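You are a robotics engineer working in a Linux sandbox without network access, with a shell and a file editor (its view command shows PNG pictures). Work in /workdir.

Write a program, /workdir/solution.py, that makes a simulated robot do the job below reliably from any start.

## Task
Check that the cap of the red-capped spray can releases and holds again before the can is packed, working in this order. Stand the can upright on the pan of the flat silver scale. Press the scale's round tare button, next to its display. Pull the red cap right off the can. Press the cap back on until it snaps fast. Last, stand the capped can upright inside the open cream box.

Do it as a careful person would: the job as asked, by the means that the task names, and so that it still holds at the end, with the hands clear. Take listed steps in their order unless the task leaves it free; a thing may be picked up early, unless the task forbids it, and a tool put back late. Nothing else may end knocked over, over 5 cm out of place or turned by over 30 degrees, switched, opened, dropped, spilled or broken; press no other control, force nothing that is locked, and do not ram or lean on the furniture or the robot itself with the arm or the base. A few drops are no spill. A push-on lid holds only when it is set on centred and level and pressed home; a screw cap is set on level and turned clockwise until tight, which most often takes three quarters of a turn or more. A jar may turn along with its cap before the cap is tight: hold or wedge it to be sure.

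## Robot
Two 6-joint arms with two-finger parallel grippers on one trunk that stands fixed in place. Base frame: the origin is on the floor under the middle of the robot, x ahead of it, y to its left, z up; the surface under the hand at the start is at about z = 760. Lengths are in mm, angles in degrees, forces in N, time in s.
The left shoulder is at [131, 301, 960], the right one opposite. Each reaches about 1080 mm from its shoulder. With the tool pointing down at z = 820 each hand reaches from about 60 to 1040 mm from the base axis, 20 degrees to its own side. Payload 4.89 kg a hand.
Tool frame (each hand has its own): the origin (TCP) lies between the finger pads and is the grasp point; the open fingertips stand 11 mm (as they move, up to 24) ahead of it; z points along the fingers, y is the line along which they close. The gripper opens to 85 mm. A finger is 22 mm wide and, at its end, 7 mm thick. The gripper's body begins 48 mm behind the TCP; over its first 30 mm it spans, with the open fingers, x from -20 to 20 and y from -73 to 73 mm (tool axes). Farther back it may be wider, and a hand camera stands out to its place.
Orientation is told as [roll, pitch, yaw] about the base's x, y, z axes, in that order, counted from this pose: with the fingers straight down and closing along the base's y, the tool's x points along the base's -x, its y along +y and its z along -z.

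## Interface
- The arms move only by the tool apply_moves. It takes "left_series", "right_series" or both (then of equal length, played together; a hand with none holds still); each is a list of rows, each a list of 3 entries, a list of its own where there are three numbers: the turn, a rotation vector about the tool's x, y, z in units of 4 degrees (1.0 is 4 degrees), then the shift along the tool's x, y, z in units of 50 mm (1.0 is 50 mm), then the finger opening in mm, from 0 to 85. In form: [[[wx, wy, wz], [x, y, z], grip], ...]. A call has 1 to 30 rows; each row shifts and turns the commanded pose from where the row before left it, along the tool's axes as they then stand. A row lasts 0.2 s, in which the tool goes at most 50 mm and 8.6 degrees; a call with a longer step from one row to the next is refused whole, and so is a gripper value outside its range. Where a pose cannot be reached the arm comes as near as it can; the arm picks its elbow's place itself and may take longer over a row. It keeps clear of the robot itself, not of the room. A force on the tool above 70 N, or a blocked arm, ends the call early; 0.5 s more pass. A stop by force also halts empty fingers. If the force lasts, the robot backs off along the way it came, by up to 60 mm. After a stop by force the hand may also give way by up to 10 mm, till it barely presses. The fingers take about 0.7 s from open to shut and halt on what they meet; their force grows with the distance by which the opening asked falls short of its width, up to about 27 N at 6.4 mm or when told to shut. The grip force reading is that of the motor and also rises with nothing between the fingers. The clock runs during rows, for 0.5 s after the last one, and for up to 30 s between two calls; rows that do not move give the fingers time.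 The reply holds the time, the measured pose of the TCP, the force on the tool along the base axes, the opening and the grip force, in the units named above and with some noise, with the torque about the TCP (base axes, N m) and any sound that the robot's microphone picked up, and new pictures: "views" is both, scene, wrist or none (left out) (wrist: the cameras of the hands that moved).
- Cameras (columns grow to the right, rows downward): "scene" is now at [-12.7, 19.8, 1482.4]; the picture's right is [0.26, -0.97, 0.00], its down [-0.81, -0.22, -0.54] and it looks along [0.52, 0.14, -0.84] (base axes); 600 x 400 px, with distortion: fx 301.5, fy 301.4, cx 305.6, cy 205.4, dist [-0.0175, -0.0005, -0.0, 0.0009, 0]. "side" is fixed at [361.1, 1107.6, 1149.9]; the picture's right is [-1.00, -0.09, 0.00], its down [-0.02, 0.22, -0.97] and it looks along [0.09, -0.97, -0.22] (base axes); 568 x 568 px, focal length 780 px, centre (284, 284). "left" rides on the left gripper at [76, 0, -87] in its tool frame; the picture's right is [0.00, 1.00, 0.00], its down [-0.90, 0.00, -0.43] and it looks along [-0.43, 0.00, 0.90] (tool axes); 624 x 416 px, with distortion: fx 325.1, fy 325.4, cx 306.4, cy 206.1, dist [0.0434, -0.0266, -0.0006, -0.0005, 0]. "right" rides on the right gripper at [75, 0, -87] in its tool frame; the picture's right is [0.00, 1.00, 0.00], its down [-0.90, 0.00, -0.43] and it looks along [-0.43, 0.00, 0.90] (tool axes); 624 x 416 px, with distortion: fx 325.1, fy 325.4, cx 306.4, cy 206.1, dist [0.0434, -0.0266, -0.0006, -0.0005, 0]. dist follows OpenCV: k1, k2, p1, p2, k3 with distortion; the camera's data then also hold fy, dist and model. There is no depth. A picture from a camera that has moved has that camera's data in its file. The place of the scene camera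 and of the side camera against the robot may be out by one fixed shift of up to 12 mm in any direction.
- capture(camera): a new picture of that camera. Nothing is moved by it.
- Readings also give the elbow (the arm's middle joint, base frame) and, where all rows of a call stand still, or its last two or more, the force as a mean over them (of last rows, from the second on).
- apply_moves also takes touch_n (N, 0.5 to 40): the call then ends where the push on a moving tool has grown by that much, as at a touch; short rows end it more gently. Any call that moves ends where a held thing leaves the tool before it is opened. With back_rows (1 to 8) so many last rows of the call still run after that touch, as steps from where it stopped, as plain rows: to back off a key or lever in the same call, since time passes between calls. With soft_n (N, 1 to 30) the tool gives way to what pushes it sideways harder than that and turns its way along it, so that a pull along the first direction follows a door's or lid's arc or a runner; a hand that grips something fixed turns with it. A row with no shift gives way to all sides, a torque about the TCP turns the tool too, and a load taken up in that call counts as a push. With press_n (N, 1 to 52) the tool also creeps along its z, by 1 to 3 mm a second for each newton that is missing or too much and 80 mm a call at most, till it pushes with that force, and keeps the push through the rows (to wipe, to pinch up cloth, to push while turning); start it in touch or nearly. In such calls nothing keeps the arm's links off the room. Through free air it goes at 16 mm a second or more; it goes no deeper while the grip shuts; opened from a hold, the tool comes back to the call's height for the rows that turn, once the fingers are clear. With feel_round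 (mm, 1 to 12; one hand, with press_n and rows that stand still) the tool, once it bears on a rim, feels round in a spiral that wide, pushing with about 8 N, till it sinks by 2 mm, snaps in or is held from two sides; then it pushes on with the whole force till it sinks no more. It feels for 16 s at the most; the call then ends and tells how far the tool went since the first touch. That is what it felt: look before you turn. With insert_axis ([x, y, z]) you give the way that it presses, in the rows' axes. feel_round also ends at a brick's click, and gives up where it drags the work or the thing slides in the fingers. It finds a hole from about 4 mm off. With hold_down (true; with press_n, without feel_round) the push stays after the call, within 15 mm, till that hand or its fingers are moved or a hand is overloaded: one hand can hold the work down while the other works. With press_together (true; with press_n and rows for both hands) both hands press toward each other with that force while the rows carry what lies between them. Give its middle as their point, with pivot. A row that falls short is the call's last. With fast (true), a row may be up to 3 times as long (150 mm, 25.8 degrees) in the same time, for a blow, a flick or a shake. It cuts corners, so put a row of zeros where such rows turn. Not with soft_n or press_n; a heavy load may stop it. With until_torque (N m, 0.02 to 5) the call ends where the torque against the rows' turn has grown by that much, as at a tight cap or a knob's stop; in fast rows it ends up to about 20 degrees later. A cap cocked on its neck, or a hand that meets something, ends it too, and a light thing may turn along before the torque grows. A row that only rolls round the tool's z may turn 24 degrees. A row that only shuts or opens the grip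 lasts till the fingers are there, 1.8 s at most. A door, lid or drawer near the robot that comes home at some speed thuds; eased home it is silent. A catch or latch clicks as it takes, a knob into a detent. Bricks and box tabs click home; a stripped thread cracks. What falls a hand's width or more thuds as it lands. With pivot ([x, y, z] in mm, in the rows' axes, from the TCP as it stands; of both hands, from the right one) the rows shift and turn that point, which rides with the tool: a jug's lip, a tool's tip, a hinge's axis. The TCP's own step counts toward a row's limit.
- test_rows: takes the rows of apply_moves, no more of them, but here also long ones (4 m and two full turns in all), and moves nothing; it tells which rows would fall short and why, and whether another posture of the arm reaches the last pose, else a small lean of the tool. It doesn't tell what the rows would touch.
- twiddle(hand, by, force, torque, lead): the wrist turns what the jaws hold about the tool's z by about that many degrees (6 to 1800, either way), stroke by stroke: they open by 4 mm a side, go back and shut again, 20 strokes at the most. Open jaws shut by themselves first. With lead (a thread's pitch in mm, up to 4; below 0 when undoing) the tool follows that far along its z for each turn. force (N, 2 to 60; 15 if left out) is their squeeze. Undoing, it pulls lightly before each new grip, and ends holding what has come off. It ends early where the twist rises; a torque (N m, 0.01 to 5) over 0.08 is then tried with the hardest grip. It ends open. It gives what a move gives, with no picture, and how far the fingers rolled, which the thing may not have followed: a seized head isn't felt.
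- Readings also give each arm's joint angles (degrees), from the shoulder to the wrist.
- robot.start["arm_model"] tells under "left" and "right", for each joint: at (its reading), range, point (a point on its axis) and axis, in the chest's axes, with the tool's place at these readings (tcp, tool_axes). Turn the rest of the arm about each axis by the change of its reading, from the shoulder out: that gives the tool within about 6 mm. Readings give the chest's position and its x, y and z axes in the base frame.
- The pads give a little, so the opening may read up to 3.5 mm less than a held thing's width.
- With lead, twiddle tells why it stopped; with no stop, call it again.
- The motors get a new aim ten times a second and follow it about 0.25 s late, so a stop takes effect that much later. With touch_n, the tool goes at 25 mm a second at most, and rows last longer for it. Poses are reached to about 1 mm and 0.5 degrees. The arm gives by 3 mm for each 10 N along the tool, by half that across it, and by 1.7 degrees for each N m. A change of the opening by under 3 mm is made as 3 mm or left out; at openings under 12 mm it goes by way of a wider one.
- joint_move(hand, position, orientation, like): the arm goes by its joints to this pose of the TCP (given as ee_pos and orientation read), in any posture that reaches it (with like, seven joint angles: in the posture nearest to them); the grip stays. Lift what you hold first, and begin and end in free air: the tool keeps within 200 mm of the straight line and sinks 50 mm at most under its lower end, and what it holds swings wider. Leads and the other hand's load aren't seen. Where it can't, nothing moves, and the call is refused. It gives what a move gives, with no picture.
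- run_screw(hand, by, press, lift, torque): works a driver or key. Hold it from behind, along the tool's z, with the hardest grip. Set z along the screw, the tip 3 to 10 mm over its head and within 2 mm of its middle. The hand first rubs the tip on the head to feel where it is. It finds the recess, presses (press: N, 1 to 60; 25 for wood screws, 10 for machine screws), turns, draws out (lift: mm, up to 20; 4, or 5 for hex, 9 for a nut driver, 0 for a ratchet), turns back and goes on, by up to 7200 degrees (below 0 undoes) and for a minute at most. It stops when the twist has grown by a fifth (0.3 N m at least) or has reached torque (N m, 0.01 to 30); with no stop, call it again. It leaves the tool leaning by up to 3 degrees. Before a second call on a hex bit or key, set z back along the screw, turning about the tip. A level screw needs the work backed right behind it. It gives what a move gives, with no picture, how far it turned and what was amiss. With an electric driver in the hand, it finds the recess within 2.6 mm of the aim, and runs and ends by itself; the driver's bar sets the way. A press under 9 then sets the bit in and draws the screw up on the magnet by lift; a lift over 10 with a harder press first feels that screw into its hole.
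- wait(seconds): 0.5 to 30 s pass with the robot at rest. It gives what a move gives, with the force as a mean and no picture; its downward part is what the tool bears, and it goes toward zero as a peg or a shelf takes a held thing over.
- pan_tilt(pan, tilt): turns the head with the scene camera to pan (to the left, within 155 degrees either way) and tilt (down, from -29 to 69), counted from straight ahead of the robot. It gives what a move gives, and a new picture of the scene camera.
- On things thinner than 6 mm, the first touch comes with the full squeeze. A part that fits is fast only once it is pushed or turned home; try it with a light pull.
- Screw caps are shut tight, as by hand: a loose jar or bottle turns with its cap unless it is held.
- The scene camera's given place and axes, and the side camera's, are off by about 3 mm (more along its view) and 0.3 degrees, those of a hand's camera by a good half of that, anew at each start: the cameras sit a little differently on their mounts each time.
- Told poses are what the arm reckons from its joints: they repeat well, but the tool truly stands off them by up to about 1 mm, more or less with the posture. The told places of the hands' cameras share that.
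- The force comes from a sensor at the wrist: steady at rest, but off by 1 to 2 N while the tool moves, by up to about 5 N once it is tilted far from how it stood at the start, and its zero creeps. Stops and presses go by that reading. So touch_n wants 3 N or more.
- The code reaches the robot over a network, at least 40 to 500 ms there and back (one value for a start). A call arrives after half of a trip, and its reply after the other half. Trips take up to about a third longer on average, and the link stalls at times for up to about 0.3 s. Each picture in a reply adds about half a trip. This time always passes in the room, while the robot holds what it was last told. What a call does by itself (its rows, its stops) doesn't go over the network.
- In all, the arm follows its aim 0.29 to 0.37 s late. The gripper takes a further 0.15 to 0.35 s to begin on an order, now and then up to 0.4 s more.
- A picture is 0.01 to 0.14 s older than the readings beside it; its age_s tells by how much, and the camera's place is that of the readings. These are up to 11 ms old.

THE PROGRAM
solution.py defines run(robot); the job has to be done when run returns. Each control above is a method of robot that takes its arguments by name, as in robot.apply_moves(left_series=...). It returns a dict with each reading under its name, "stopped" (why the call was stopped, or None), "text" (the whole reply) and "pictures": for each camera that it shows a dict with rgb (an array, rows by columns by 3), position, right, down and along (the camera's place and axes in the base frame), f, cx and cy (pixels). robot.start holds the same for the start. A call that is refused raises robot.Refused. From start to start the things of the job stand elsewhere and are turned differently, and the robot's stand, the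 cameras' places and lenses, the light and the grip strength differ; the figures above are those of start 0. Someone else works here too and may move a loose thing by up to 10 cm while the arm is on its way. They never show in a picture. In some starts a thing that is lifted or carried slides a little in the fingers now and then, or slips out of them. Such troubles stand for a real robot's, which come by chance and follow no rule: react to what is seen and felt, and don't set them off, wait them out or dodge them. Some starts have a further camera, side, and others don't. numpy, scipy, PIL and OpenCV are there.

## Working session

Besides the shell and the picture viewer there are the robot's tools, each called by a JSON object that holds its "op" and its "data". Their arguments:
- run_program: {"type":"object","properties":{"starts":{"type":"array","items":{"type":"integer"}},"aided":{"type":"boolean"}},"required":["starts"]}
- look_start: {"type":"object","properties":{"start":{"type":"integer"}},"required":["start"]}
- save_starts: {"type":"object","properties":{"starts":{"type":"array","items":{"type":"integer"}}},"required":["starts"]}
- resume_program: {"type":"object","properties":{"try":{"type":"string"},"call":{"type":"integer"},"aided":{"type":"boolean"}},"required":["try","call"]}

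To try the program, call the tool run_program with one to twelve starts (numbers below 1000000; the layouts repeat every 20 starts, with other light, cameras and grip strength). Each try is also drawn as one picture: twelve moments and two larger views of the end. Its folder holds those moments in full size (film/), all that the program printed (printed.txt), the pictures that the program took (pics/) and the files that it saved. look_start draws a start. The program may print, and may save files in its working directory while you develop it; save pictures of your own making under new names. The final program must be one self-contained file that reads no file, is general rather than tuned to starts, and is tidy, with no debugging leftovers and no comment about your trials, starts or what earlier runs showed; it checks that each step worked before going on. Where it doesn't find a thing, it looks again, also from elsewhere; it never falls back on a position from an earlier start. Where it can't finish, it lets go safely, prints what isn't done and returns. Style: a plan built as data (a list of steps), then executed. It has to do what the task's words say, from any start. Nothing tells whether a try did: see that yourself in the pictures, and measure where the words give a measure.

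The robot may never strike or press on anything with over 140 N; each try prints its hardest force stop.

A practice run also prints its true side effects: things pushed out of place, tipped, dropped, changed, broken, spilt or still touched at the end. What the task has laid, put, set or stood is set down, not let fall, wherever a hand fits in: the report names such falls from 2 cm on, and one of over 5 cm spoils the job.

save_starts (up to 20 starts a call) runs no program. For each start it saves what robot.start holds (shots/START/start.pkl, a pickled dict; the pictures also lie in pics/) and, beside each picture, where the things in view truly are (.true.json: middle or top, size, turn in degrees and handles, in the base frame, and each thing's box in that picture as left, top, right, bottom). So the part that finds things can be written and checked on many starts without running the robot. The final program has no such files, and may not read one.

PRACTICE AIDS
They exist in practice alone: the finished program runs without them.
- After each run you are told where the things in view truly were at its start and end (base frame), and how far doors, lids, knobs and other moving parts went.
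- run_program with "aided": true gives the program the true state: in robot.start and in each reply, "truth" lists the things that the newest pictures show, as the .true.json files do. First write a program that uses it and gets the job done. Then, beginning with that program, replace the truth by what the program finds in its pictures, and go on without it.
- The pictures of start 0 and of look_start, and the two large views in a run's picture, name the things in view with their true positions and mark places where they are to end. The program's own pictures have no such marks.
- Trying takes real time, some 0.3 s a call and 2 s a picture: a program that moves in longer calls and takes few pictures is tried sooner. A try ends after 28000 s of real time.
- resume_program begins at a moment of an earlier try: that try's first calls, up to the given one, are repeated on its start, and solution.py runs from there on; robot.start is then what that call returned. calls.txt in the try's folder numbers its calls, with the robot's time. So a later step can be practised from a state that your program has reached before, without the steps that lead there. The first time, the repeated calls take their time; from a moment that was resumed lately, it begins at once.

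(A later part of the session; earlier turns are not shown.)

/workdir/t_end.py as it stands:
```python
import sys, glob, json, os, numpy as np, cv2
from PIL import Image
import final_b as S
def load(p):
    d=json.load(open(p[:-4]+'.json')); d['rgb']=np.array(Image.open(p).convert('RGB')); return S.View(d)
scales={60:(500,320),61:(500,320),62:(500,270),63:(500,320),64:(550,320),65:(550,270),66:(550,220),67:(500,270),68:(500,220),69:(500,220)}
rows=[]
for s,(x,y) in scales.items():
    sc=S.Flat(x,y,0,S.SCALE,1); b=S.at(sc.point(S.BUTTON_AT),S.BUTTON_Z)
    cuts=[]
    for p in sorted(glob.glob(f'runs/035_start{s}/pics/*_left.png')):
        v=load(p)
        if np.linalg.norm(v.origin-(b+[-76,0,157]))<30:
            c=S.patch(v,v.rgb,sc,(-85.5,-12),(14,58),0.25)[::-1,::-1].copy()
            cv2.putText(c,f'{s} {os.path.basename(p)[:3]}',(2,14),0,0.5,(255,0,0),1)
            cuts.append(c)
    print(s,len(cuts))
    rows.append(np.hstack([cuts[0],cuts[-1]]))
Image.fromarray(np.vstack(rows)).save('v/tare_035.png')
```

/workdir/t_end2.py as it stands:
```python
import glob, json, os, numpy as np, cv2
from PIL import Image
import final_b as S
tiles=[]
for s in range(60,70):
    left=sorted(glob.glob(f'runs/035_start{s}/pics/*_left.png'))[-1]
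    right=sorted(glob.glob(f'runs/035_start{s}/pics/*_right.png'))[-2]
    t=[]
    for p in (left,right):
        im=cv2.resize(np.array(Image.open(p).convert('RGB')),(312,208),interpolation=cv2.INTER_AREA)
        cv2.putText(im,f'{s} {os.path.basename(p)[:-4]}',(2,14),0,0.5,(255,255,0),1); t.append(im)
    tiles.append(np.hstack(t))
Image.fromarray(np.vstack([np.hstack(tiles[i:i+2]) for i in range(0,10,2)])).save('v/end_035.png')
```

View /workdir/v/end_035.png

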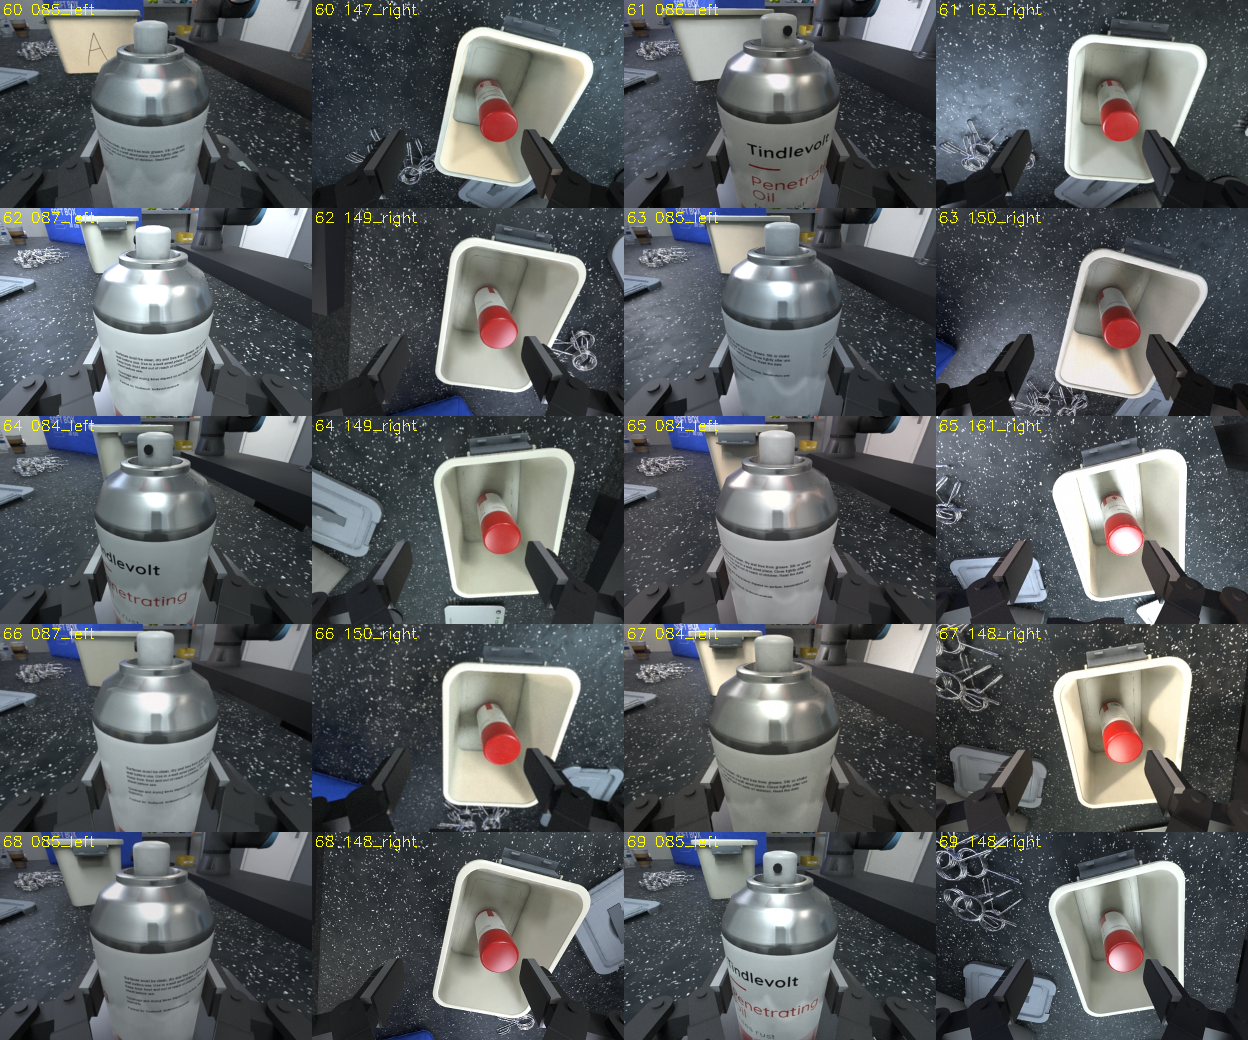

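{"op": "run_program", "data": {"starts": [70,71,72,73,74,75,76,77,78,79], "aided": false}}

```text
start 70: the program ran to its end; ended at 279 s after 144 calls; force stops 0; side effects: none; picture: runs/036_start70/film.png
truly, at the start (base frame, mm): penetrating oil can middle [239.0, -156.0, 841.0], turned -86.0 degrees; kitchen scale pan top [518.0, 220.0, 778.0], turned -90.0 degrees; kitchen scale tare button middle [414.0, 165.0, 779.0], slid to -0.0 (shut 0.0, open 2.0); A-marked box top [563.0, -287.0, 763.0], turned 162.0 degrees; A-marked box front latch middle [697.0, -331.0, 911.0], turned to 165.0 degrees (shut 0.0, open 165.0); grey latch tongue middle [706.0, -334.0, 904.0], turned to 0.0 degrees (shut 0.0, open 20.0); A-marked box middle [563.0, -287.0, 848.0], turned 162.0 degrees; A-marked box rear latch middle [429.0, -243.0, 911.0], turned to 165.0 degrees (shut 0.0, open 165.0); grey latch tongue middle [420.0, -240.0, 904.0], turned to 0.0 degrees (shut 0.0, open 20.0); kitchen scale middle [500.0, 220.0, 769.0], turned -90.0 degrees; collar grip middle [846.0, -512.0, 802.0], turned to -0.0 degrees (shut 0.0, open 40.0); collar grip middle [831.0, -483.0, 775.0], turned to -0.0 degrees (shut 0.0, open 40.0); spring collar middle [826.0, -520.0, 791.0], turned 163.0 degrees; spring collar middle [827.0, -507.0, 771.0], turned -134.0 degrees; collar grip middle [810.0, -602.0, 775.0], turned to -0.0 degrees (shut 0.0, open 40.0); collar grip middle [886.0, -532.0, 782.0], turned to -0.0 degrees (shut 0.0, open 40.0)
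truly, at the end (base frame, mm): penetrating oil can middle [564.0, -288.0, 844.0], turned 5.0 degrees; kitchen scale pan top [518.0, 220.0, 778.0], turned -90.0 degrees; kitchen scale tare button middle [414.0, 165.0, 779.0], slid to -0.0 (shut 0.0, open 2.0); lid middle [564.0, -288.0, 916.0], turned 9.0 degrees; A-marked box rear latch middle [429.0, -243.0, 911.0], turned to 165.0 degrees (shut 0.0, open 165.0); grey latch tongue middle [420.0, -240.0, 904.0], turned to 0.0 degrees (shut 0.0, open 20.0); A-marked box front latch middle [697.0, -331.0, 911.0], turned to 165.0 degrees (shut 0.0, open 165.0); A-marked box middle [563.0, -287.0, 848.0], turned 162.0 degrees; grey latch tongue middle [706.0, -334.0, 904.0], turned to 0.0 degrees (shut 0.0, open 20.0)
truly, parts that move: kitchen scale tare button slides from 0 (shut) to 2 (open) mm: -0 at the start, -0 to 1.3 on the way, -0 at the end; A-marked box front latch turns from 0 (shut) to 165 (open) degrees: 165 at the start, 165 to 165 on the way, 165 at the end; grey latch tongue turns from 0 (shut) to 20 (open) degrees: 0 at the start, 0 to 0 on the way, 0 at the end; A-marked box rear latch turns from 0 (shut) to 165 (open) degrees: 165 at the start, 165 to 165 on the way, 165 at the end; grey latch tongue turns from 0 (shut) to 20 (open) degrees: 0 at the start, 0 to 0 on the way, 0 at the end; collar grip turns from 0 (shut) to 40 (open) degrees: -0 at the start, -0 to -0 on the way, -0 at the end; collar grip turns from 0 (shut) to 40 (open) degrees: -0 at the start, -0 to -0 on the way, -0 at the end; collar grip turns from 0 (shut) to 40 (open) degrees: -0 at the start, -0 to -0 on the way, -0 at the end
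stand the can in the box: the right hand lost what it held
Done: the capped can stands in the box.

start 71: the program ran to its end; ended at 243 s after 122 calls; force stops 0; side effects: none; picture: runs/036_start71/film.png
truly, at the start (base frame, mm): penetrating oil can middle [463.0, -53.0, 841.0], turned -39.0 degrees; kitchen scale pan top [518.0, 320.0, 778.0], turned -90.0 degrees; kitchen scale tare button middle [414.0, 265.0, 779.0], slid to -0.0 (shut 0.0, open 2.0); A-marked box top [502.0, -351.0, 763.0], turned 147.0 degrees; A-marked box front latch middle [620.0, -427.0, 911.0], turned to 165.0 degrees (shut 0.0, open 165.0); grey latch tongue middle [628.0, -433.0, 904.0], turned to 0.0 degrees (shut 0.0, open 20.0); A-marked box middle [502.0, -351.0, 848.0], turned 147.0 degrees; A-marked box rear latch middle [384.0, -275.0, 911.0], turned to 165.0 degrees (shut 0.0, open 165.0); grey latch tongue middle [376.0, -270.0, 904.0], turned to 0.0 degrees (shut 0.0, open 20.0); lid middle [463.0, -53.0, 913.0], turned -39.0 degrees; kitchen scale middle [500.0, 320.0, 769.0], turned -90.0 degrees; loading pin middle [840.0, 320.0, 855.0], turned -70.0 degrees; collar grip middle [846.0, -412.0, 802.0], turned to -0.0 degrees (shut 0.0, open 40.0); collar grip middle [831.0, -383.0, 775.0], turned to -0.0 degrees (shut 0.0, open 40.0); spring collar middle [826.0, -420.0, 791.0], turned 163.0 degrees; spring collar middle [827.0, -407.0, 771.0], turned -134.0 degrees
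truly, at the end (base frame, mm): penetrating oil can middle [501.0, -354.0, 844.0], turned 11.0 degrees; kitchen scale pan top [518.0, 320.0, 778.0], turned -90.0 degrees; kitchen scale tare button middle [414.0, 265.0, 779.0], slid to -0.0 (shut 0.0, open 2.0); lid middle [501.0, -354.0, 916.0], turned 11.0 degrees; A-marked box front latch middle [620.0, -427.0, 911.0], turned to 165.0 degrees (shut 0.0, open 165.0); grey latch tongue middle [628.0, -433.0, 904.0], turned to 0.0 degrees (shut 0.0, open 20.0); A-marked box rear latch middle [384.0, -275.0, 911.0], turned to 165.0 degrees (shut 0.0, open 165.0); A-marked box middle [502.0, -351.0, 848.0], turned 147.0 degrees; grey latch tongue middle [376.0, -270.0, 904.0], turned to 0.0 degrees (shut 0.0, open 20.0); kitchen scale middle [500.0, 320.0, 769.0], turned -90.0 degrees
truly, parts that move: kitchen scale tare button slides from 0 (shut) to 2 (open) mm: -0 at the start, -0 to 1.3 on the way, -0 at the end; A-marked box front latch turns from 0 (shut) to 165 (open) degrees: 165 at the start, 165 to 165 on the way, 165 at the end; grey latch tongue turns from 0 (shut) to 20 (open) degrees: 0 at the start, 0 to 0 on the way, 0 at the end; A-marked box rear latch turns from 0 (shut) to 165 (open) degrees: 165 at the start, 165 to 165 on the way, 165 at the end; grey latch tongue turns from 0 (shut) to 20 (open) degrees: 0 at the start, 0 to 0 on the way, 0 at the end; collar grip turns from 0 (shut) to 40 (open) degrees: -0 at the start, -0 to -0 on the way, -0 at the end; collar grip turns from 0 (shut) to 40 (open) degrees: -0 at the start, -0 to -0 on the way, -0 at the end; grey strap end turns from 0 (shut) to 33 (open) degrees: -0 at the start, -0 to -0 on the way, -0 at the end
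Done: the capped can stands in the box.

start 72: the program ran to its end; ended at 292 s after 144 calls; force stops 0; side effects: none; picture: runs/036_start72/film.png
truly, at the start (base frame, mm): penetrating oil can middle [417.0, -163.0, 841.0], turned 4.0 degrees; kitchen scale pan top [518.0, 220.0, 778.0], turned -90.0 degrees; kitchen scale tare button middle [414.0, 165.0, 779.0], slid to -0.0 (shut 0.0, open 2.0); A-marked box top [469.0, -421.0, 763.0], turned -41.0 degrees; A-marked box rear latch middle [575.0, -514.0, 911.0], turned to 165.0 degrees (shut 0.0, open 165.0); grey latch tongue middle [582.0, -520.0, 904.0], turned to 0.0 degrees (shut 0.0, open 20.0); A-marked box middle [469.0, -421.0, 848.0], turned -41.0 degrees; A-marked box front latch middle [363.0, -328.0, 911.0], turned to 165.0 degrees (shut 0.0, open 165.0); grey latch tongue middle [356.0, -322.0, 904.0], turned to 0.0 degrees (shut 0.0, open 20.0); lid middle [417.0, -163.0, 913.0], turned 4.0 degrees; kitchen scale middle [500.0, 220.0, 769.0], turned -90.0 degrees; collar grip middle [846.0, -512.0, 802.0], turned to -0.0 degrees (shut 0.0, open 40.0); collar grip middle [831.0, -483.0, 775.0], turned to -0.0 degrees (shut 0.0, open 40.0); loading pin middle [840.0, 220.0, 855.0], turned -70.0 degrees; spring collar middle [826.0, -520.0, 791.0], turned 163.0 degrees; spring collar middle [827.0, -507.0, 771.0], turned -134.0 degrees
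truly, at the end (base frame, mm): penetrating oil can middle [467.0, -418.0, 844.0], turned 57.0 degrees; kitchen scale pan top [518.0, 220.0, 778.0], turned -90.0 degrees; kitchen scale tare button middle [414.0, 165.0, 779.0], slid to -0.0 (shut 0.0, open 2.0); lid middle [467.0, -418.0, 916.0], turned 57.0 degrees; A-marked box rear latch middle [575.0, -514.0, 911.0], turned to 165.0 degrees (shut 0.0, open 165.0); grey latch tongue middle [582.0, -520.0, 904.0], turned to 0.0 degrees (shut 0.0, open 20.0); A-marked box front latch middle [363.0, -328.0, 911.0], turned to 165.0 degrees (shut 0.0, open 165.0); A-marked box middle [469.0, -421.0, 848.0], turned -41.0 degrees; grey latch tongue middle [356.0, -322.0, 904.0], turned to 0.0 degrees (shut 0.0, open 20.0)
truly, parts that move: kitchen scale tare button slides from 0 (shut) to 2 (open) mm: -0 at the start, -0 to 1.3 on the way, -0 at the end; A-marked box rear latch turns from 0 (shut) to 165 (open) degrees: 165 at the start, 165 to 165 on the way, 165 at the end; grey latch tongue turns from 0 (shut) to 20 (open) degrees: 0 at the start, 0 to 0 on the way, 0 at the end; A-marked box front latch turns from 0 (shut) to 165 (open) degrees: 165 at the start, 165 to 165 on the way, 165 at the end; grey latch tongue turns from 0 (shut) to 20 (open) degrees: 0 at the start, 0 to 0 on the way, 0 at the end; collar grip turns from 0 (shut) to 40 (open) degrees: -0 at the start, -0 to -0 on the way, -0 at the end; collar grip turns from 0 (shut) to 40 (open) degrees: -0 at the start, -0 to -0 on the way, -0 at the end; grey strap end turns from 0 (shut) to 33 (open) degrees: -0 at the start, -0 to -0 on the way, -0 at the end
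stand the can on the scale's pan: the left hand lost what it held
Done: the capped can stands in the box.

start 73: the program ran to its end; ended at 283 s after 126 calls; force stops 0; side effects: none; picture: runs/036_start73/film.png
truly, at the start (base frame, mm): penetrating oil can middle [379.0, -183.0, 841.0], turned 157.0 degrees; kitchen scale pan top [518.0, 220.0, 778.0], turned -90.0 degrees; kitchen scale tare button middle [414.0, 165.0, 779.0], slid to -0.0 (shut 0.0, open 2.0); A-marked box top [512.0, -411.0, 763.0], turned -49.0 degrees; A-marked box front latch middle [419.0, -306.0, 911.0], turned to 165.0 degrees (shut 0.0, open 165.0); grey latch tongue middle [412.0, -298.0, 904.0], turned to 0.0 degrees (shut 0.0, open 20.0); lid middle [379.0, -183.0, 913.0], turned 157.0 degrees; A-marked box middle [512.0, -411.0, 848.0], turned -49.0 degrees; A-marked box rear latch middle [605.0, -516.0, 911.0], turned to 165.0 degrees (shut 0.0, open 165.0); grey latch tongue middle [612.0, -524.0, 904.0], turned to 0.0 degrees (shut 0.0, open 20.0); kitchen scale middle [500.0, 220.0, 769.0], turned -90.0 degrees
truly, at the end (base frame, mm): penetrating oil can middle [510.0, -410.0, 844.0], turned -152.0 degrees; kitchen scale pan top [518.0, 220.0, 778.0], turned -90.0 degrees; kitchen scale tare button middle [414.0, 165.0, 779.0], slid to -0.0 (shut 0.0, open 2.0); lid middle [510.0, -410.0, 916.0], turned -152.0 degrees; A-marked box rear latch middle [605.0, -516.0, 911.0], turned to 165.0 degrees (shut 0.0, open 165.0); grey latch tongue middle [612.0, -524.0, 904.0], turned to 0.0 degrees (shut 0.0, open 20.0); A-marked box front latch middle [419.0, -306.0, 911.0], turned to 165.0 degrees (shut 0.0, open 165.0); A-marked box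 middle [512.0, -411.0, 848.0], turned -49.0 degrees; grey latch tongue middle [412.0, -298.0, 904.0], turned to 0.0 degrees (shut 0.0, open 20.0)
truly, parts that move: kitchen scale tare button slides from 0 (shut) to 2 (open) mm: -0 at the start, -0 to 1.1 on the way, -0 at the end; A-marked box front latch turns from 0 (shut) to 165 (open) degrees: 165 at the start, 165 to 165 on the way, 165 at the end; grey latch tongue turns from 0 (shut) to 20 (open) degrees: 0 at the start, 0 to 0 on the way, 0 at the end; A-marked box rear latch turns from 0 (shut) to 165 (open) degrees: 165 at the start, 165 to 165 on the way, 165 at the end; grey latch tongue turns from 0 (shut) to 20 (open) degrees: 0 at the start, 0 to 0 on the way, 0 at the end; grey strap end turns from 0 (shut) to 33 (open) degrees: -0 at the start, -0 to -0 on the way, -0 at the end; grey latch tongue turns from 0 (shut) to 20 (open) degrees: 0 at the start, 0 to 0 on the way, 0 at the end; collar grip turns from 0 (shut) to 40 (open) degrees: -0 at the start, -0 to -0 on the way, -0 at the end
Done: the capped can stands in the box.

start 74: the program ran to its end; ended at 225 s after 125 calls; force stops 0; side effects: none; picture: runs/036_start74/film.png
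truly, at the start (base frame, mm): penetrating oil can middle [441.0, -27.0, 841.0], turned 17.0 degrees; kitchen scale pan top [518.0, 270.0, 778.0], turned -90.0 degrees; kitchen scale tare button middle [414.0, 215.0, 779.0], slid to -0.0 (shut 0.0, open 2.0); A-marked box front latch middle [611.0, -388.0, 911.0], turned to 165.0 degrees (shut 0.0, open 165.0); grey latch tongue middle [618.0, -396.0, 904.0], turned to 0.0 degrees (shut 0.0, open 20.0); A-marked box middle [524.0, -278.0, 848.0], turned 128.0 degrees; A-marked box rear latch middle [436.0, -168.0, 911.0], turned to 165.0 degrees (shut 0.0, open 165.0); grey latch tongue middle [430.0, -160.0, 904.0], turned to 0.0 degrees (shut 0.0, open 20.0); kitchen scale middle [500.0, 270.0, 769.0], turned -90.0 degrees; collar grip middle [846.0, -462.0, 802.0], turned to -0.0 degrees (shut 0.0, open 40.0); collar grip middle [831.0, -433.0, 775.0], turned to -0.0 degrees (shut 0.0, open 40.0); lid middle [441.0, -27.0, 913.0], turned 17.0 degrees; spring collar middle [826.0, -470.0, 791.0], turned 163.0 degrees; spring collar middle [827.0, -457.0, 771.0], turned -134.0 degrees; grey strap end middle [877.0, -156.0, 771.0], turned to -0.0 degrees (shut 0.0, open 33.0); A-marked box lid handle middle [912.0, -176.0, 771.0], slid to -0.0 (shut 0.0, open 22.0)
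truly, at the end (base frame, mm): penetrating oil can middle [524.0, -281.0, 844.0], turned 48.0 degrees; kitchen scale pan top [518.0, 270.0, 778.0], turned -90.0 degrees; kitchen scale tare button middle [414.0, 215.0, 779.0], slid to -0.0 (shut 0.0, open 2.0); A-marked box front latch middle [611.0, -388.0, 911.0], turned to 165.0 degrees (shut 0.0, open 165.0); grey latch tongue middle [618.0, -396.0, 904.0], turned to 0.0 degrees (shut 0.0, open 20.0); lid middle [524.0, -281.0, 916.0], turned 49.0 degrees; A-marked box middle [524.0, -278.0, 848.0], turned 128.0 degrees
truly, parts that move: kitchen scale tare button slides from 0 (shut) to 2 (open) mm: -0 at the start, -0 to 1.1 on the way, -0 at the end; A-marked box front latch turns from 0 (shut) to 165 (open) degrees: 165 at the start, 165 to 165 on the way, 165 at the end; grey latch tongue turns from 0 (shut) to 20 (open) degrees: 0 at the start, 0 to 0 on the way, 0 at the end; A-marked box rear latch turns from 0 (shut) to 165 (open) degrees: 165 at the start, 165 to 165 on the way, 165 at the end; grey latch tongue turns from 0 (shut) to 20 (open) degrees: 0 at the start, 0 to 0 on the way, 0 at the end; collar grip turns from 0 (shut) to 40 (open) degrees: -0 at the start, -0 to -0 on the way, -0 at the end; collar grip turns from 0 (shut) to 40 (open) degrees: -0 at the start, -0 to -0 on the way, -0 at the end; grey strap end turns from 0 (shut) to 33 (open) degrees: -0 at the start, -0 to -0 on the way, -0 at the end
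Done: the capped can stands in the box.

start 75: the program ran to its end; ended at 247 s after 125 calls; force stops 0; side effects: none; picture: runs/036_start75/film.png
truly, at the start (base frame, mm): penetrating oil can middle [556.0, -12.0, 841.0], turned 126.0 degrees; kitchen scale pan top [518.0, 270.0, 778.0], turned -90.0 degrees; kitchen scale tare button middle [414.0, 215.0, 779.0], slid to -0.0 (shut 0.0, open 2.0); A-marked box top [524.0, -363.0, 763.0], turned -124.0 degrees; A-marked box front latch middle [602.0, -246.0, 911.0], turned to 165.0 degrees (shut 0.0, open 165.0); grey latch tongue middle [607.0, -238.0, 904.0], turned to 0.0 degrees (shut 0.0, open 20.0); lid middle [556.0, -12.0, 913.0], turned 126.0 degrees; A-marked box middle [524.0, -363.0, 848.0], turned -124.0 degrees; A-marked box rear latch middle [446.0, -480.0, 911.0], turned to 165.0 degrees (shut 0.0, open 165.0); grey latch tongue middle [440.0, -488.0, 904.0], turned to 0.0 degrees (shut 0.0, open 20.0); loading pin middle [840.0, 270.0, 855.0], turned -70.0 degrees; kitchen scale middle [500.0, 270.0, 769.0], turned -90.0 degrees
truly, at the end (base frame, mm): penetrating oil can middle [523.0, -365.0, 844.0], turned -102.0 degrees; kitchen scale pan top [518.0, 270.0, 778.0], turned -90.0 degrees; kitchen scale tare button middle [414.0, 215.0, 779.0], slid to -0.0 (shut 0.0, open 2.0); A-marked box rear latch middle [446.0, -480.0, 911.0], turned to 165.0 degrees (shut 0.0, open 165.0); grey latch tongue middle [440.0, -488.0, 904.0], turned to 0.0 degrees (shut 0.0, open 20.0); lid middle [523.0, -365.0, 916.0], turned -102.0 degrees; A-marked box middle [524.0, -363.0, 848.0], turned -124.0 degrees; A-marked box front latch middle [602.0, -246.0, 911.0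], turned to 165.0 degrees (shut 0.0, open 165.0); grey latch tongue middle [607.0, -238.0, 904.0], turned to 0.0 degrees (shut 0.0, open 20.0)
truly, parts that move: kitchen scale tare button slides from 0 (shut) to 2 (open) mm: -0 at the start, -0 to 1.5 on the way, -0 at the end; A-marked box front latch turns from 0 (shut) to 165 (open) degrees: 165 at the start, 165 to 165 on the way, 165 at the end; grey latch tongue turns from 0 (shut) to 20 (open) degrees: 0 at the start, 0 to 0 on the way, 0 at the end; A-marked box rear latch turns from 0 (shut) to 165 (open) degrees: 165 at the start, 165 to 165 on the way, 165 at the end; grey latch tongue turns from 0 (shut) to 20 (open) degrees: 0 at the start, 0 to 0 on the way, 0 at the end; grey strap end turns from 0 (shut) to 33 (open) degrees: -0 at the start, -0 to -0 on the way, -0 at the end; A-marked box lid handle slides from 0 (shut) to 22 (open) mm: -0 at the start, -0 to -0 on the way, -0 at the end; grey latch tongue turns from 0 (shut) to 20 (open) degrees: 0 at the start, 0 to 0 on the way, 0 at the end
Done: the capped can stands in the box.

start 76: the program ran to its end; ended at 249 s after 136 calls; force stops 0; side effects: none; picture: runs/036_start76/film.png
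truly, at the start (base frame, mm): penetrating oil can middle [301.0, 185.0, 841.0], turned -173.0 degrees; kitchen scale pan top [518.0, 320.0, 778.0], turned -90.0 degrees; kitchen scale tare button middle [414.0, 265.0, 779.0], slid to -0.0 (shut 0.0, open 2.0); A-marked box top [534.0, -63.0, 763.0], turned 10.0 degrees; A-marked box front latch middle [396.0, -89.0, 911.0], turned to 165.0 degrees (shut 0.0, open 165.0); grey latch tongue middle [386.0, -90.0, 904.0], turned to 0.0 degrees (shut 0.0, open 20.0); A-marked box middle [534.0, -63.0, 848.0], turned 10.0 degrees; lid middle [301.0, 185.0, 913.0], turned -173.0 degrees
truly, at the end (base frame, mm): penetrating oil can middle [532.0, -65.0, 844.0], turned -85.0 degrees; kitchen scale pan top [518.0, 320.0, 778.0], turned -90.0 degrees; kitchen scale tare button middle [414.0, 265.0, 779.0], slid to -0.0 (shut 0.0, open 2.0); kitchen scale middle [500.0, 320.0, 769.0], turned -90.0 degrees
truly, parts that move: kitchen scale tare button slides from 0 (shut) to 2 (open) mm: -0 at the start, -0 to 1.3 on the way, -0 at the end; A-marked box front latch turns from 0 (shut) to 165 (open) degrees: 165 at the start, 165 to 165 on the way, 165 at the end; grey latch tongue turns from 0 (shut) to 20 (open) degrees: 0 at the start, 0 to 0 on the way, 0 at the end; A-marked box rear latch turns from 0 (shut) to 165 (open) degrees: 165 at the start, 165 to 165 on the way, 165 at the end; grey latch tongue turns from 0 (shut) to 20 (open) degrees: 0 at the start, 0 to 0 on the way, 0 at the end; grey latch tongue turns from 0 (shut) to 20 (open) degrees: 0 at the start, 0 to 0 on the way, 0 at the end; A-marked box lid handle slides from 0 (shut) to 22 (open) mm: -0 at the start, -0 to -0 on the way, -0 at the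 end; grey strap end turns from 0 (shut) to 33 (open) degrees: -0 at the start, -0 to -0 on the way, -0 at the end
Done: the capped can stands in the box.

start 77: the program ran to its end; ended at 237 s after 122 calls; force stops 0; side effects: none; picture: runs/036_start77/film.png
truly, at the start (base frame, mm): penetrating oil can middle [437.0, 18.0, 841.0], turned 104.0 degrees; kitchen scale pan top [518.0, 270.0, 778.0], turned -90.0 degrees; kitchen scale tare button middle [414.0, 215.0, 779.0], slid to -0.0 (shut 0.0, open 2.0); A-marked box top [578.0, -434.0, 763.0], turned -95.0 degrees; lid middle [437.0, 18.0, 913.0], turned 104.0 degrees; A-marked box front latch middle [591.0, -294.0, 911.0], turned to 165.0 degrees (shut 0.0, open 165.0); grey latch tongue middle [592.0, -284.0, 904.0], turned to 0.0 degrees (shut 0.0, open 20.0); kitchen scale middle [500.0, 270.0, 769.0], turned -90.0 degrees; loading pin middle [840.0, 270.0, 855.0], turned -70.0 degrees; A-marked box middle [578.0, -434.0, 848.0], turned -95.0 degrees
truly, at the end (base frame, mm): penetrating oil can middle [578.0, -432.0, 844.0], turned 92.0 degrees; kitchen scale pan top [518.0, 270.0, 778.0], turned -90.0 degrees; kitchen scale tare button middle [414.0, 215.0, 779.0], slid to -0.0 (shut 0.0, open 2.0); A-marked box rear latch middle [565.0, -574.0, 911.0], turned to 165.0 degrees (shut 0.0, open 165.0); grey latch tongue middle [564.0, -584.0, 904.0], turned to 0.0 degrees (shut 0.0, open 20.0); lid middle [578.0, -432.0, 916.0], turned 92.0 degrees; A-marked box middle [578.0, -434.0, 848.0], turned -95.0 degrees; A-marked box front latch middle [591.0, -294.0, 911.0], turned to 165.0 degrees (shut 0.0, open 165.0); grey latch tongue middle [592.0, -284.0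, 904.0], turned to 0.0 degrees (shut 0.0, open 20.0)
truly, parts that move: kitchen scale tare button slides from 0 (shut) to 2 (open) mm: -0 at the start, -0 to 1.5 on the way, -0 at the end; A-marked box front latch turns from 0 (shut) to 165 (open) degrees: 165 at the start, 165 to 165 on the way, 165 at the end; grey latch tongue turns from 0 (shut) to 20 (open) degrees: 0 at the start, 0 to 0 on the way, 0 at the end; A-marked box rear latch turns from 0 (shut) to 165 (open) degrees: 165 at the start, 165 to 165 on the way, 165 at the end; grey latch tongue turns from 0 (shut) to 20 (open) degrees: 0 at the start, 0 to 0 on the way, 0 at the end; grey latch tongue turns from 0 (shut) to 20 (open) degrees: 0 at the start, 0 to 0 on the way, 0 at the end; grey strap end turns from 0 (shut) to 33 (open) degrees: -0 at the start, -0 to -0 on the way, -0 at the end; A-marked box lid handle slides from 0 (shut) to 22 (open) mm: -0 at the start, -0 to -0 on the way, -0 at the end
Done: the capped can stands in the box.

start 78: the program ran to its end; ended at 258 s after 122 calls; force stops 0; side effects: none; picture: runs/036_start78/film.png
truly, at the start (base frame, mm): penetrating oil can middle [374.0, -132.0, 841.0], turned 29.0 degrees; kitchen scale pan top [568.0, 270.0, 778.0], turned -90.0 degrees; kitchen scale tare button middle [464.0, 215.0, 779.0], slid to -0.0 (shut 0.0, open 2.0); A-marked box top [581.0, -376.0, 763.0], turned -70.0 degrees; A-marked box front latch middle [533.0, -244.0, 911.0], turned to 165.0 degrees (shut 0.0, open 165.0); grey latch tongue middle [530.0, -235.0, 904.0], turned to 0.0 degrees (shut 0.0, open 20.0); lid middle [374.0, -132.0, 913.0], turned 29.0 degrees; kitchen scale middle [550.0, 270.0, 769.0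], turned -90.0 degrees; A-marked box middle [581.0, -376.0, 848.0], turned -70.0 degrees; A-marked box rear latch middle [629.0, -508.0, 911.0], turned to 165.0 degrees (shut 0.0, open 165.0); grey latch tongue middle [632.0, -517.0, 904.0], turned to 0.0 degrees (shut 0.0, open 20.0); loading pin middle [890.0, 270.0, 855.0], turned -70.0 degrees
truly, at the end (base frame, mm): penetrating oil can middle [583.0, -379.0, 844.0], turned 54.0 degrees; kitchen scale pan top [568.0, 270.0, 778.0], turned -90.0 degrees; kitchen scale tare button middle [464.0, 215.0, 779.0], slid to -0.0 (shut 0.0, open 2.0); A-marked box rear latch middle [629.0, -508.0, 911.0], turned to 165.0 degrees (shut 0.0, open 165.0); grey latch tongue middle [632.0, -517.0, 904.0], turned to 0.0 degrees (shut 0.0, open 20.0); lid middle [583.0, -379.0, 916.0], turned 54.0 degrees; A-marked box middle [581.0, -376.0, 848.0], turned -70.0 degrees; A-marked box front latch middle [533.0, -244.0, 911.0], turned to 165.0 degrees (shut 0.0, open 165.0); grey latch tongue middle [530.0, -235.0, 904.0], turned to 0.0 degrees (shut 0.0, open 20.0)
truly, parts that move: kitchen scale tare button slides from 0 (shut) to 2 (open) mm: -0 at the start, -0 to 1.2 on the way, -0 at the end; A-marked box front latch turns from 0 (shut) to 165 (open) degrees: 165 at the start, 165 to 165 on the way, 165 at the end; grey latch tongue turns from 0 (shut) to 20 (open) degrees: 0 at the start, 0 to 0 on the way, 0 at the end; A-marked box rear latch turns from 0 (shut) to 165 (open) degrees: 165 at the start, 165 to 165 on the way, 165 at the end; grey latch tongue turns from 0 (shut) to 20 (open) degrees: 0 at the start, 0 to 0 on the way, 0 at the end; grey latch tongue turns from 0 (shut) to 20 (open) degrees: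 0 at the start, 0 to 0 on the way, 0 at the end; grey strap end turns from 0 (shut) to 33 (open) degrees: -0 at the start, -0 to -0 on the way, -0 at the end; A-marked box lid handle slides from 0 (shut) to 22 (open) mm: -0 at the start, -0 to -0 on the way, -0 at the end
Done: the capped can stands in the box.

start 79: the program ran to its end; ended at 240 s after 124 calls; force stops 0; side effects: none; picture: runs/036_start79/film.png
truly, at the start (base frame, mm): penetrating oil can middle [285.0, -147.0, 841.0], turned -100.0 degrees; kitchen scale pan top [518.0, 220.0, 778.0], turned -90.0 degrees; kitchen scale tare button middle [414.0, 165.0, 779.0], slid to -0.0 (shut 0.0, open 2.0); A-marked box top [521.0, -188.0, 763.0], turned 133.0 degrees; A-marked box front latch middle [617.0, -291.0, 911.0], turned to 165.0 degrees (shut 0.0, open 165.0); grey latch tongue middle [624.0, -298.0, 904.0], turned to 0.0 degrees (shut 0.0, open 20.0); kitchen scale middle [500.0, 220.0, 769.0], turned -90.0 degrees; A-marked box rear latch middle [425.0, -85.0, 911.0], turned to 165.0 degrees (shut 0.0, open 165.0); grey latch tongue middle [418.0, -78.0, 904.0], turned to 0.0 degrees (shut 0.0, open 20.0); A-marked box middle [521.0, -188.0, 848.0], turned 133.0 degrees; collar grip middle [846.0, -512.0, 802.0], turned to -0.0 degrees (shut 0.0, open 40.0); collar grip middle [831.0, -483.0, 775.0], turned to -0.0 degrees (shut 0.0, open 40.0); spring collar middle [826.0, -520.0, 791.0], turned 163.0 degrees; loading pin middle [840.0, 220.0, 855.0], turned -70.0 degrees; spring collar middle [827.0, -507.0, 771.0], turned -134.0 degrees; collar grip middle [810.0, -601.0, 775.0], turned to -0.0 degrees (shut 0.0, open 40.0)
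truly, at the end (base frame, mm): penetrating oil can middle [518.0, -186.0, 844.0], turned -89.0 degrees; kitchen scale pan top [518.0, 220.0, 778.0], turned -90.0 degrees; kitchen scale tare button middle [414.0, 165.0, 779.0], slid to -0.0 (shut 0.0, open 2.0); A-marked box front latch middle [617.0, -291.0, 911.0], turned to 165.0 degrees (shut 0.0, open 165.0); grey latch tongue middle [624.0, -298.0, 904.0], turned to 0.0 degrees (shut 0.0, open 20.0); lid middle [518.0, -186.0, 916.0], turned -88.0 degrees
truly, parts that move: kitchen scale tare button slides from 0 (shut) to 2 (open) mm: -0 at the start, -0 to 1.5 on the way, -0 at the end; A-marked box front latch turns from 0 (shut) to 165 (open) degrees: 165 at the start, 165 to 165 on the way, 165 at the end; grey latch tongue turns from 0 (shut) to 20 (open) degrees: 0 at the start, 0 to 0 on the way, 0 at the end; A-marked box rear latch turns from 0 (shut) to 165 (open) degrees: 165 at the start, 165 to 165 on the way, 165 at the end; grey latch tongue turns from 0 (shut) to 20 (open) degrees: 0 at the start, 0 to 0 on the way, 0 at the end; collar grip turns from 0 (shut) to 40 (open) degrees: -0 at the start, -0 to -0 on the way, -0 at the end; collar grip turns from 0 (shut) to 40 (open) degrees: -0 at the start, -0 to -0 on the way, -0 at the end; collar grip turns from 0 (shut) to 40 (open) degrees: -0 at the start, -0 to -0 on the way, -0 at the end
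Done: the capped can stands in the box.
```

View /workdir/runs/036_start70/film.png

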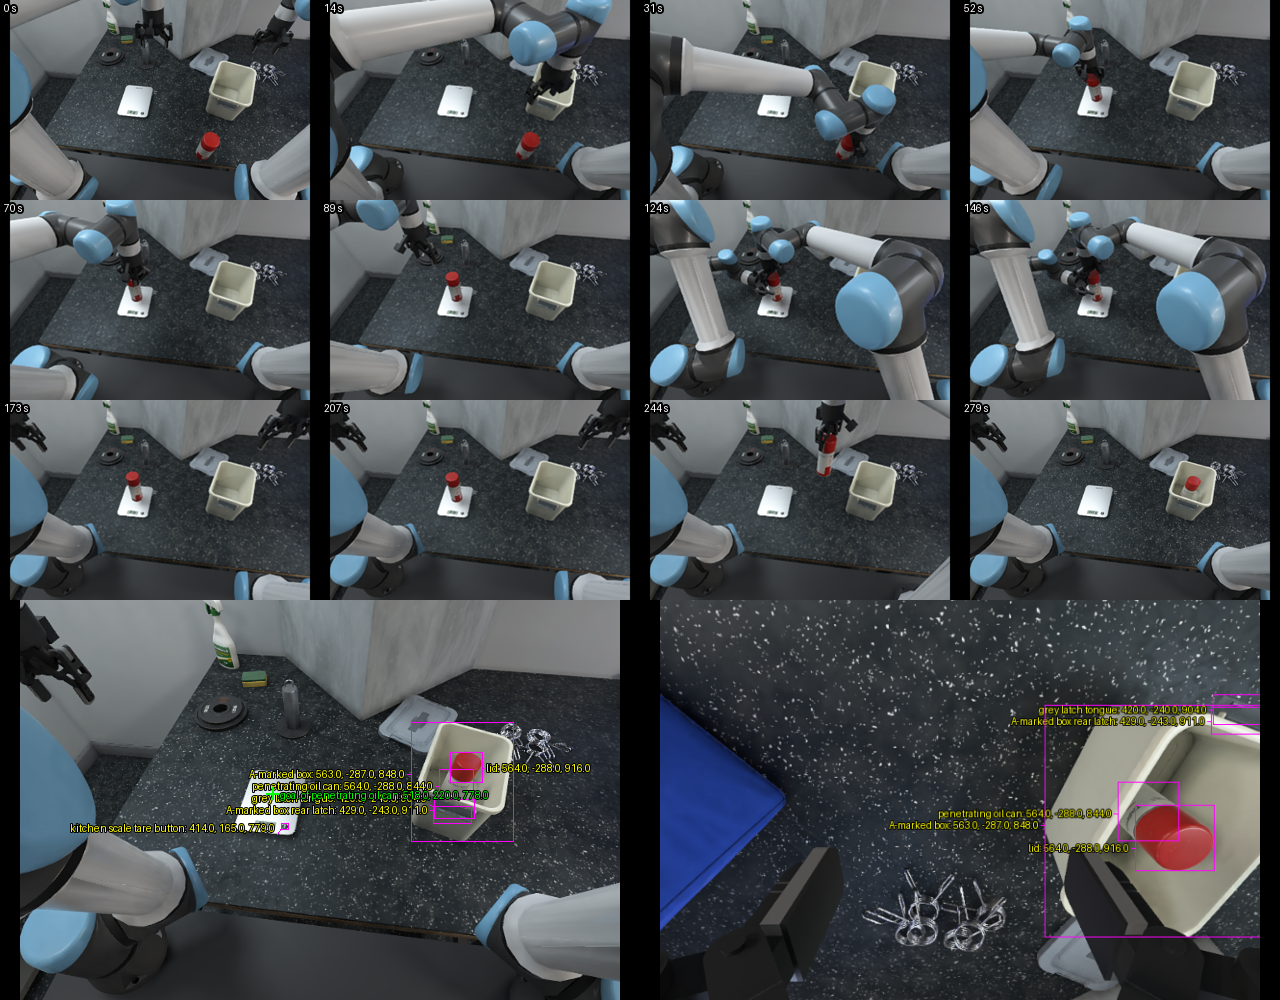

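View /workdir/runs/036_start72/film.png

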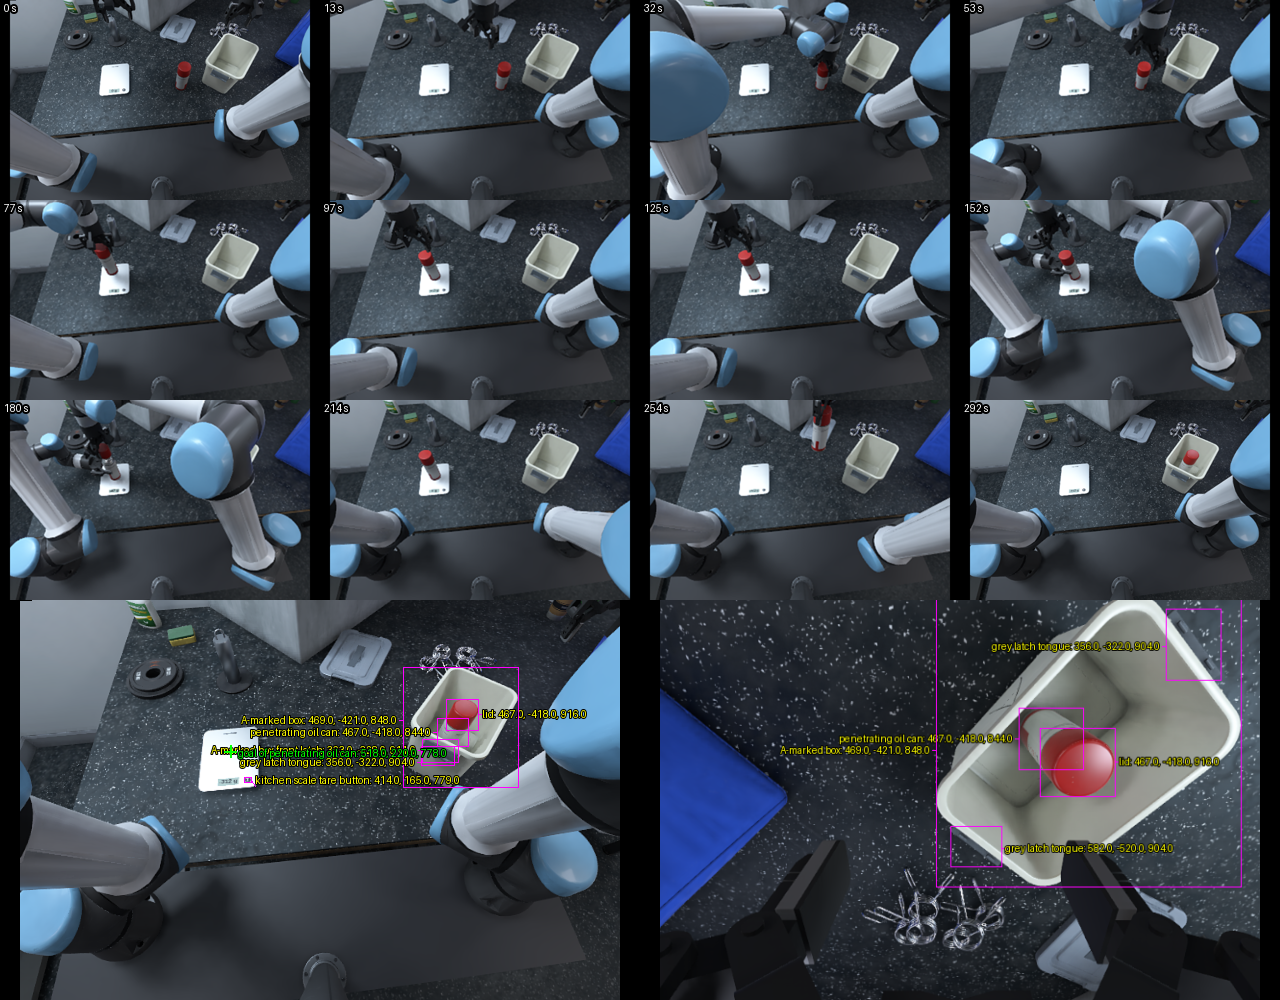

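View /workdir/runs/036_start76/film.png

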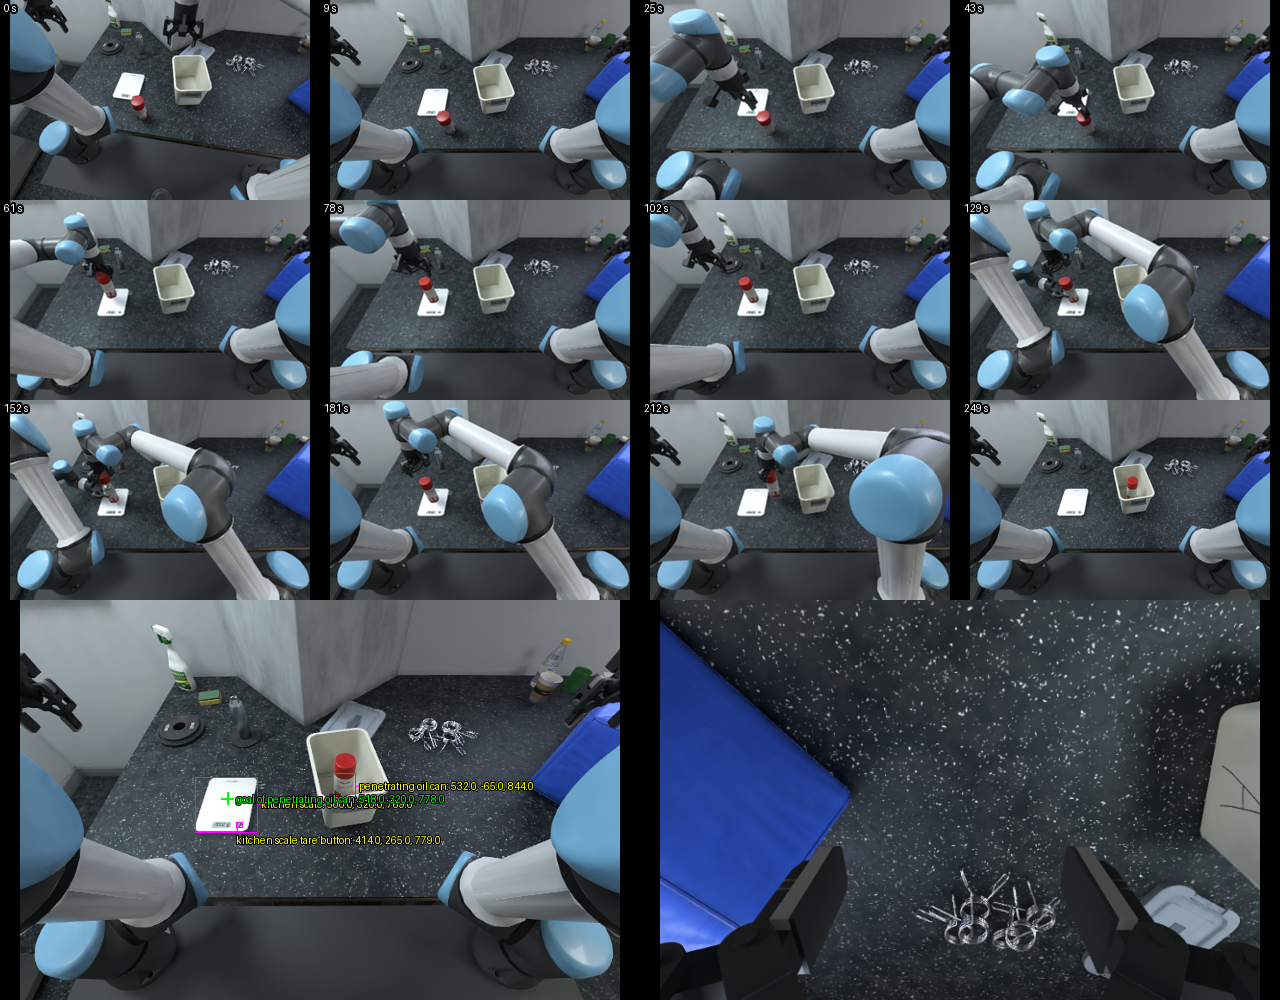

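```bash
cd /workdir && sed -i 's/^scales=.*/scales={70:(500,220),71:(500,320),72:(500,220),73:(500,220),74:(500,270),75:(500,270),76:(500,320),77:(500,270),78:(550,270),79:(500,220)}/; s/035/036/g' t_end.py && python3 t_end.py && sed -i 's/range(60,70)/range(70,80)/; s/035/036/g' t_end2.py && python3 t_end2.py; ls runs/036_start70/pics/*.png | xargs -n1 basename | tr '\n' ' '; echo; ls runs/036_start72/pics/*.png | xargs -n1 basename | tr '\n' ' '; grep -n wait runs/036_start7[02]/calls.txt
```

```text
70 2
71 2
72 2
73 2
74 2
75 2
76 2
77 2
78 2
79 2
000_left.png 000_right.png 000_scene.png 000_side.png 001_scene.png 005_left.png 009_left.png 011_left.png 017_left.png 020_left.png 023_left.png 026_left.png 029_left.png 033_left.png 038_left.png 041_left.png 044_left.png 048_left.png 055_left.png 060_left.png 062_left.png 066_left.png 070_left.png 075_right.png 078_right.png 080_right.png 086_left.png 091_right.png 111_right.png 114_right.png 116_right.png 122_right.png 124_right.png 127_right.png 134_right.png 137_right.png 139_right.png 145_right.png 147_right.png 150_right.png 152_right.png 154_right.png 158_right.png 164_right.png 169_right.png 171_right.png 175_right.png 
000_left.png 000_right.png 000_scene.png 000_side.png 001_scene.png 005_left.png 008_left.png 011_left.png 017_left.png 020_left.png 022_left.png 029_left.png 033_left.png 035_left.png 041_left.png 044_left.png 046_left.png 049_left.png 052_left.png 056_left.png 061_left.png 064_left.png 067_left.png 071_left.png 077_left.png 082_left.png 085_left.png 089_left.png 093_left.png 098_right.png 100_right.png 103_right.png 109_left.png 114_right.png 134_right.png 137_right.png 139_right.png 145_right.png 147_right.png 150_right.png 152_right.png 154_right.png 158_right.png 164_right.png 169_right.png 172_right.png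 175_right.png runs/036_start70/calls.txt:41:41 83.7 s wait
runs/036_start70/calls.txt:104:104 203.6 s wait
runs/036_start72/calls.txt:21:21 38.8 s wait
runs/036_start72/calls.txt:60:60 116.3 s wait
```

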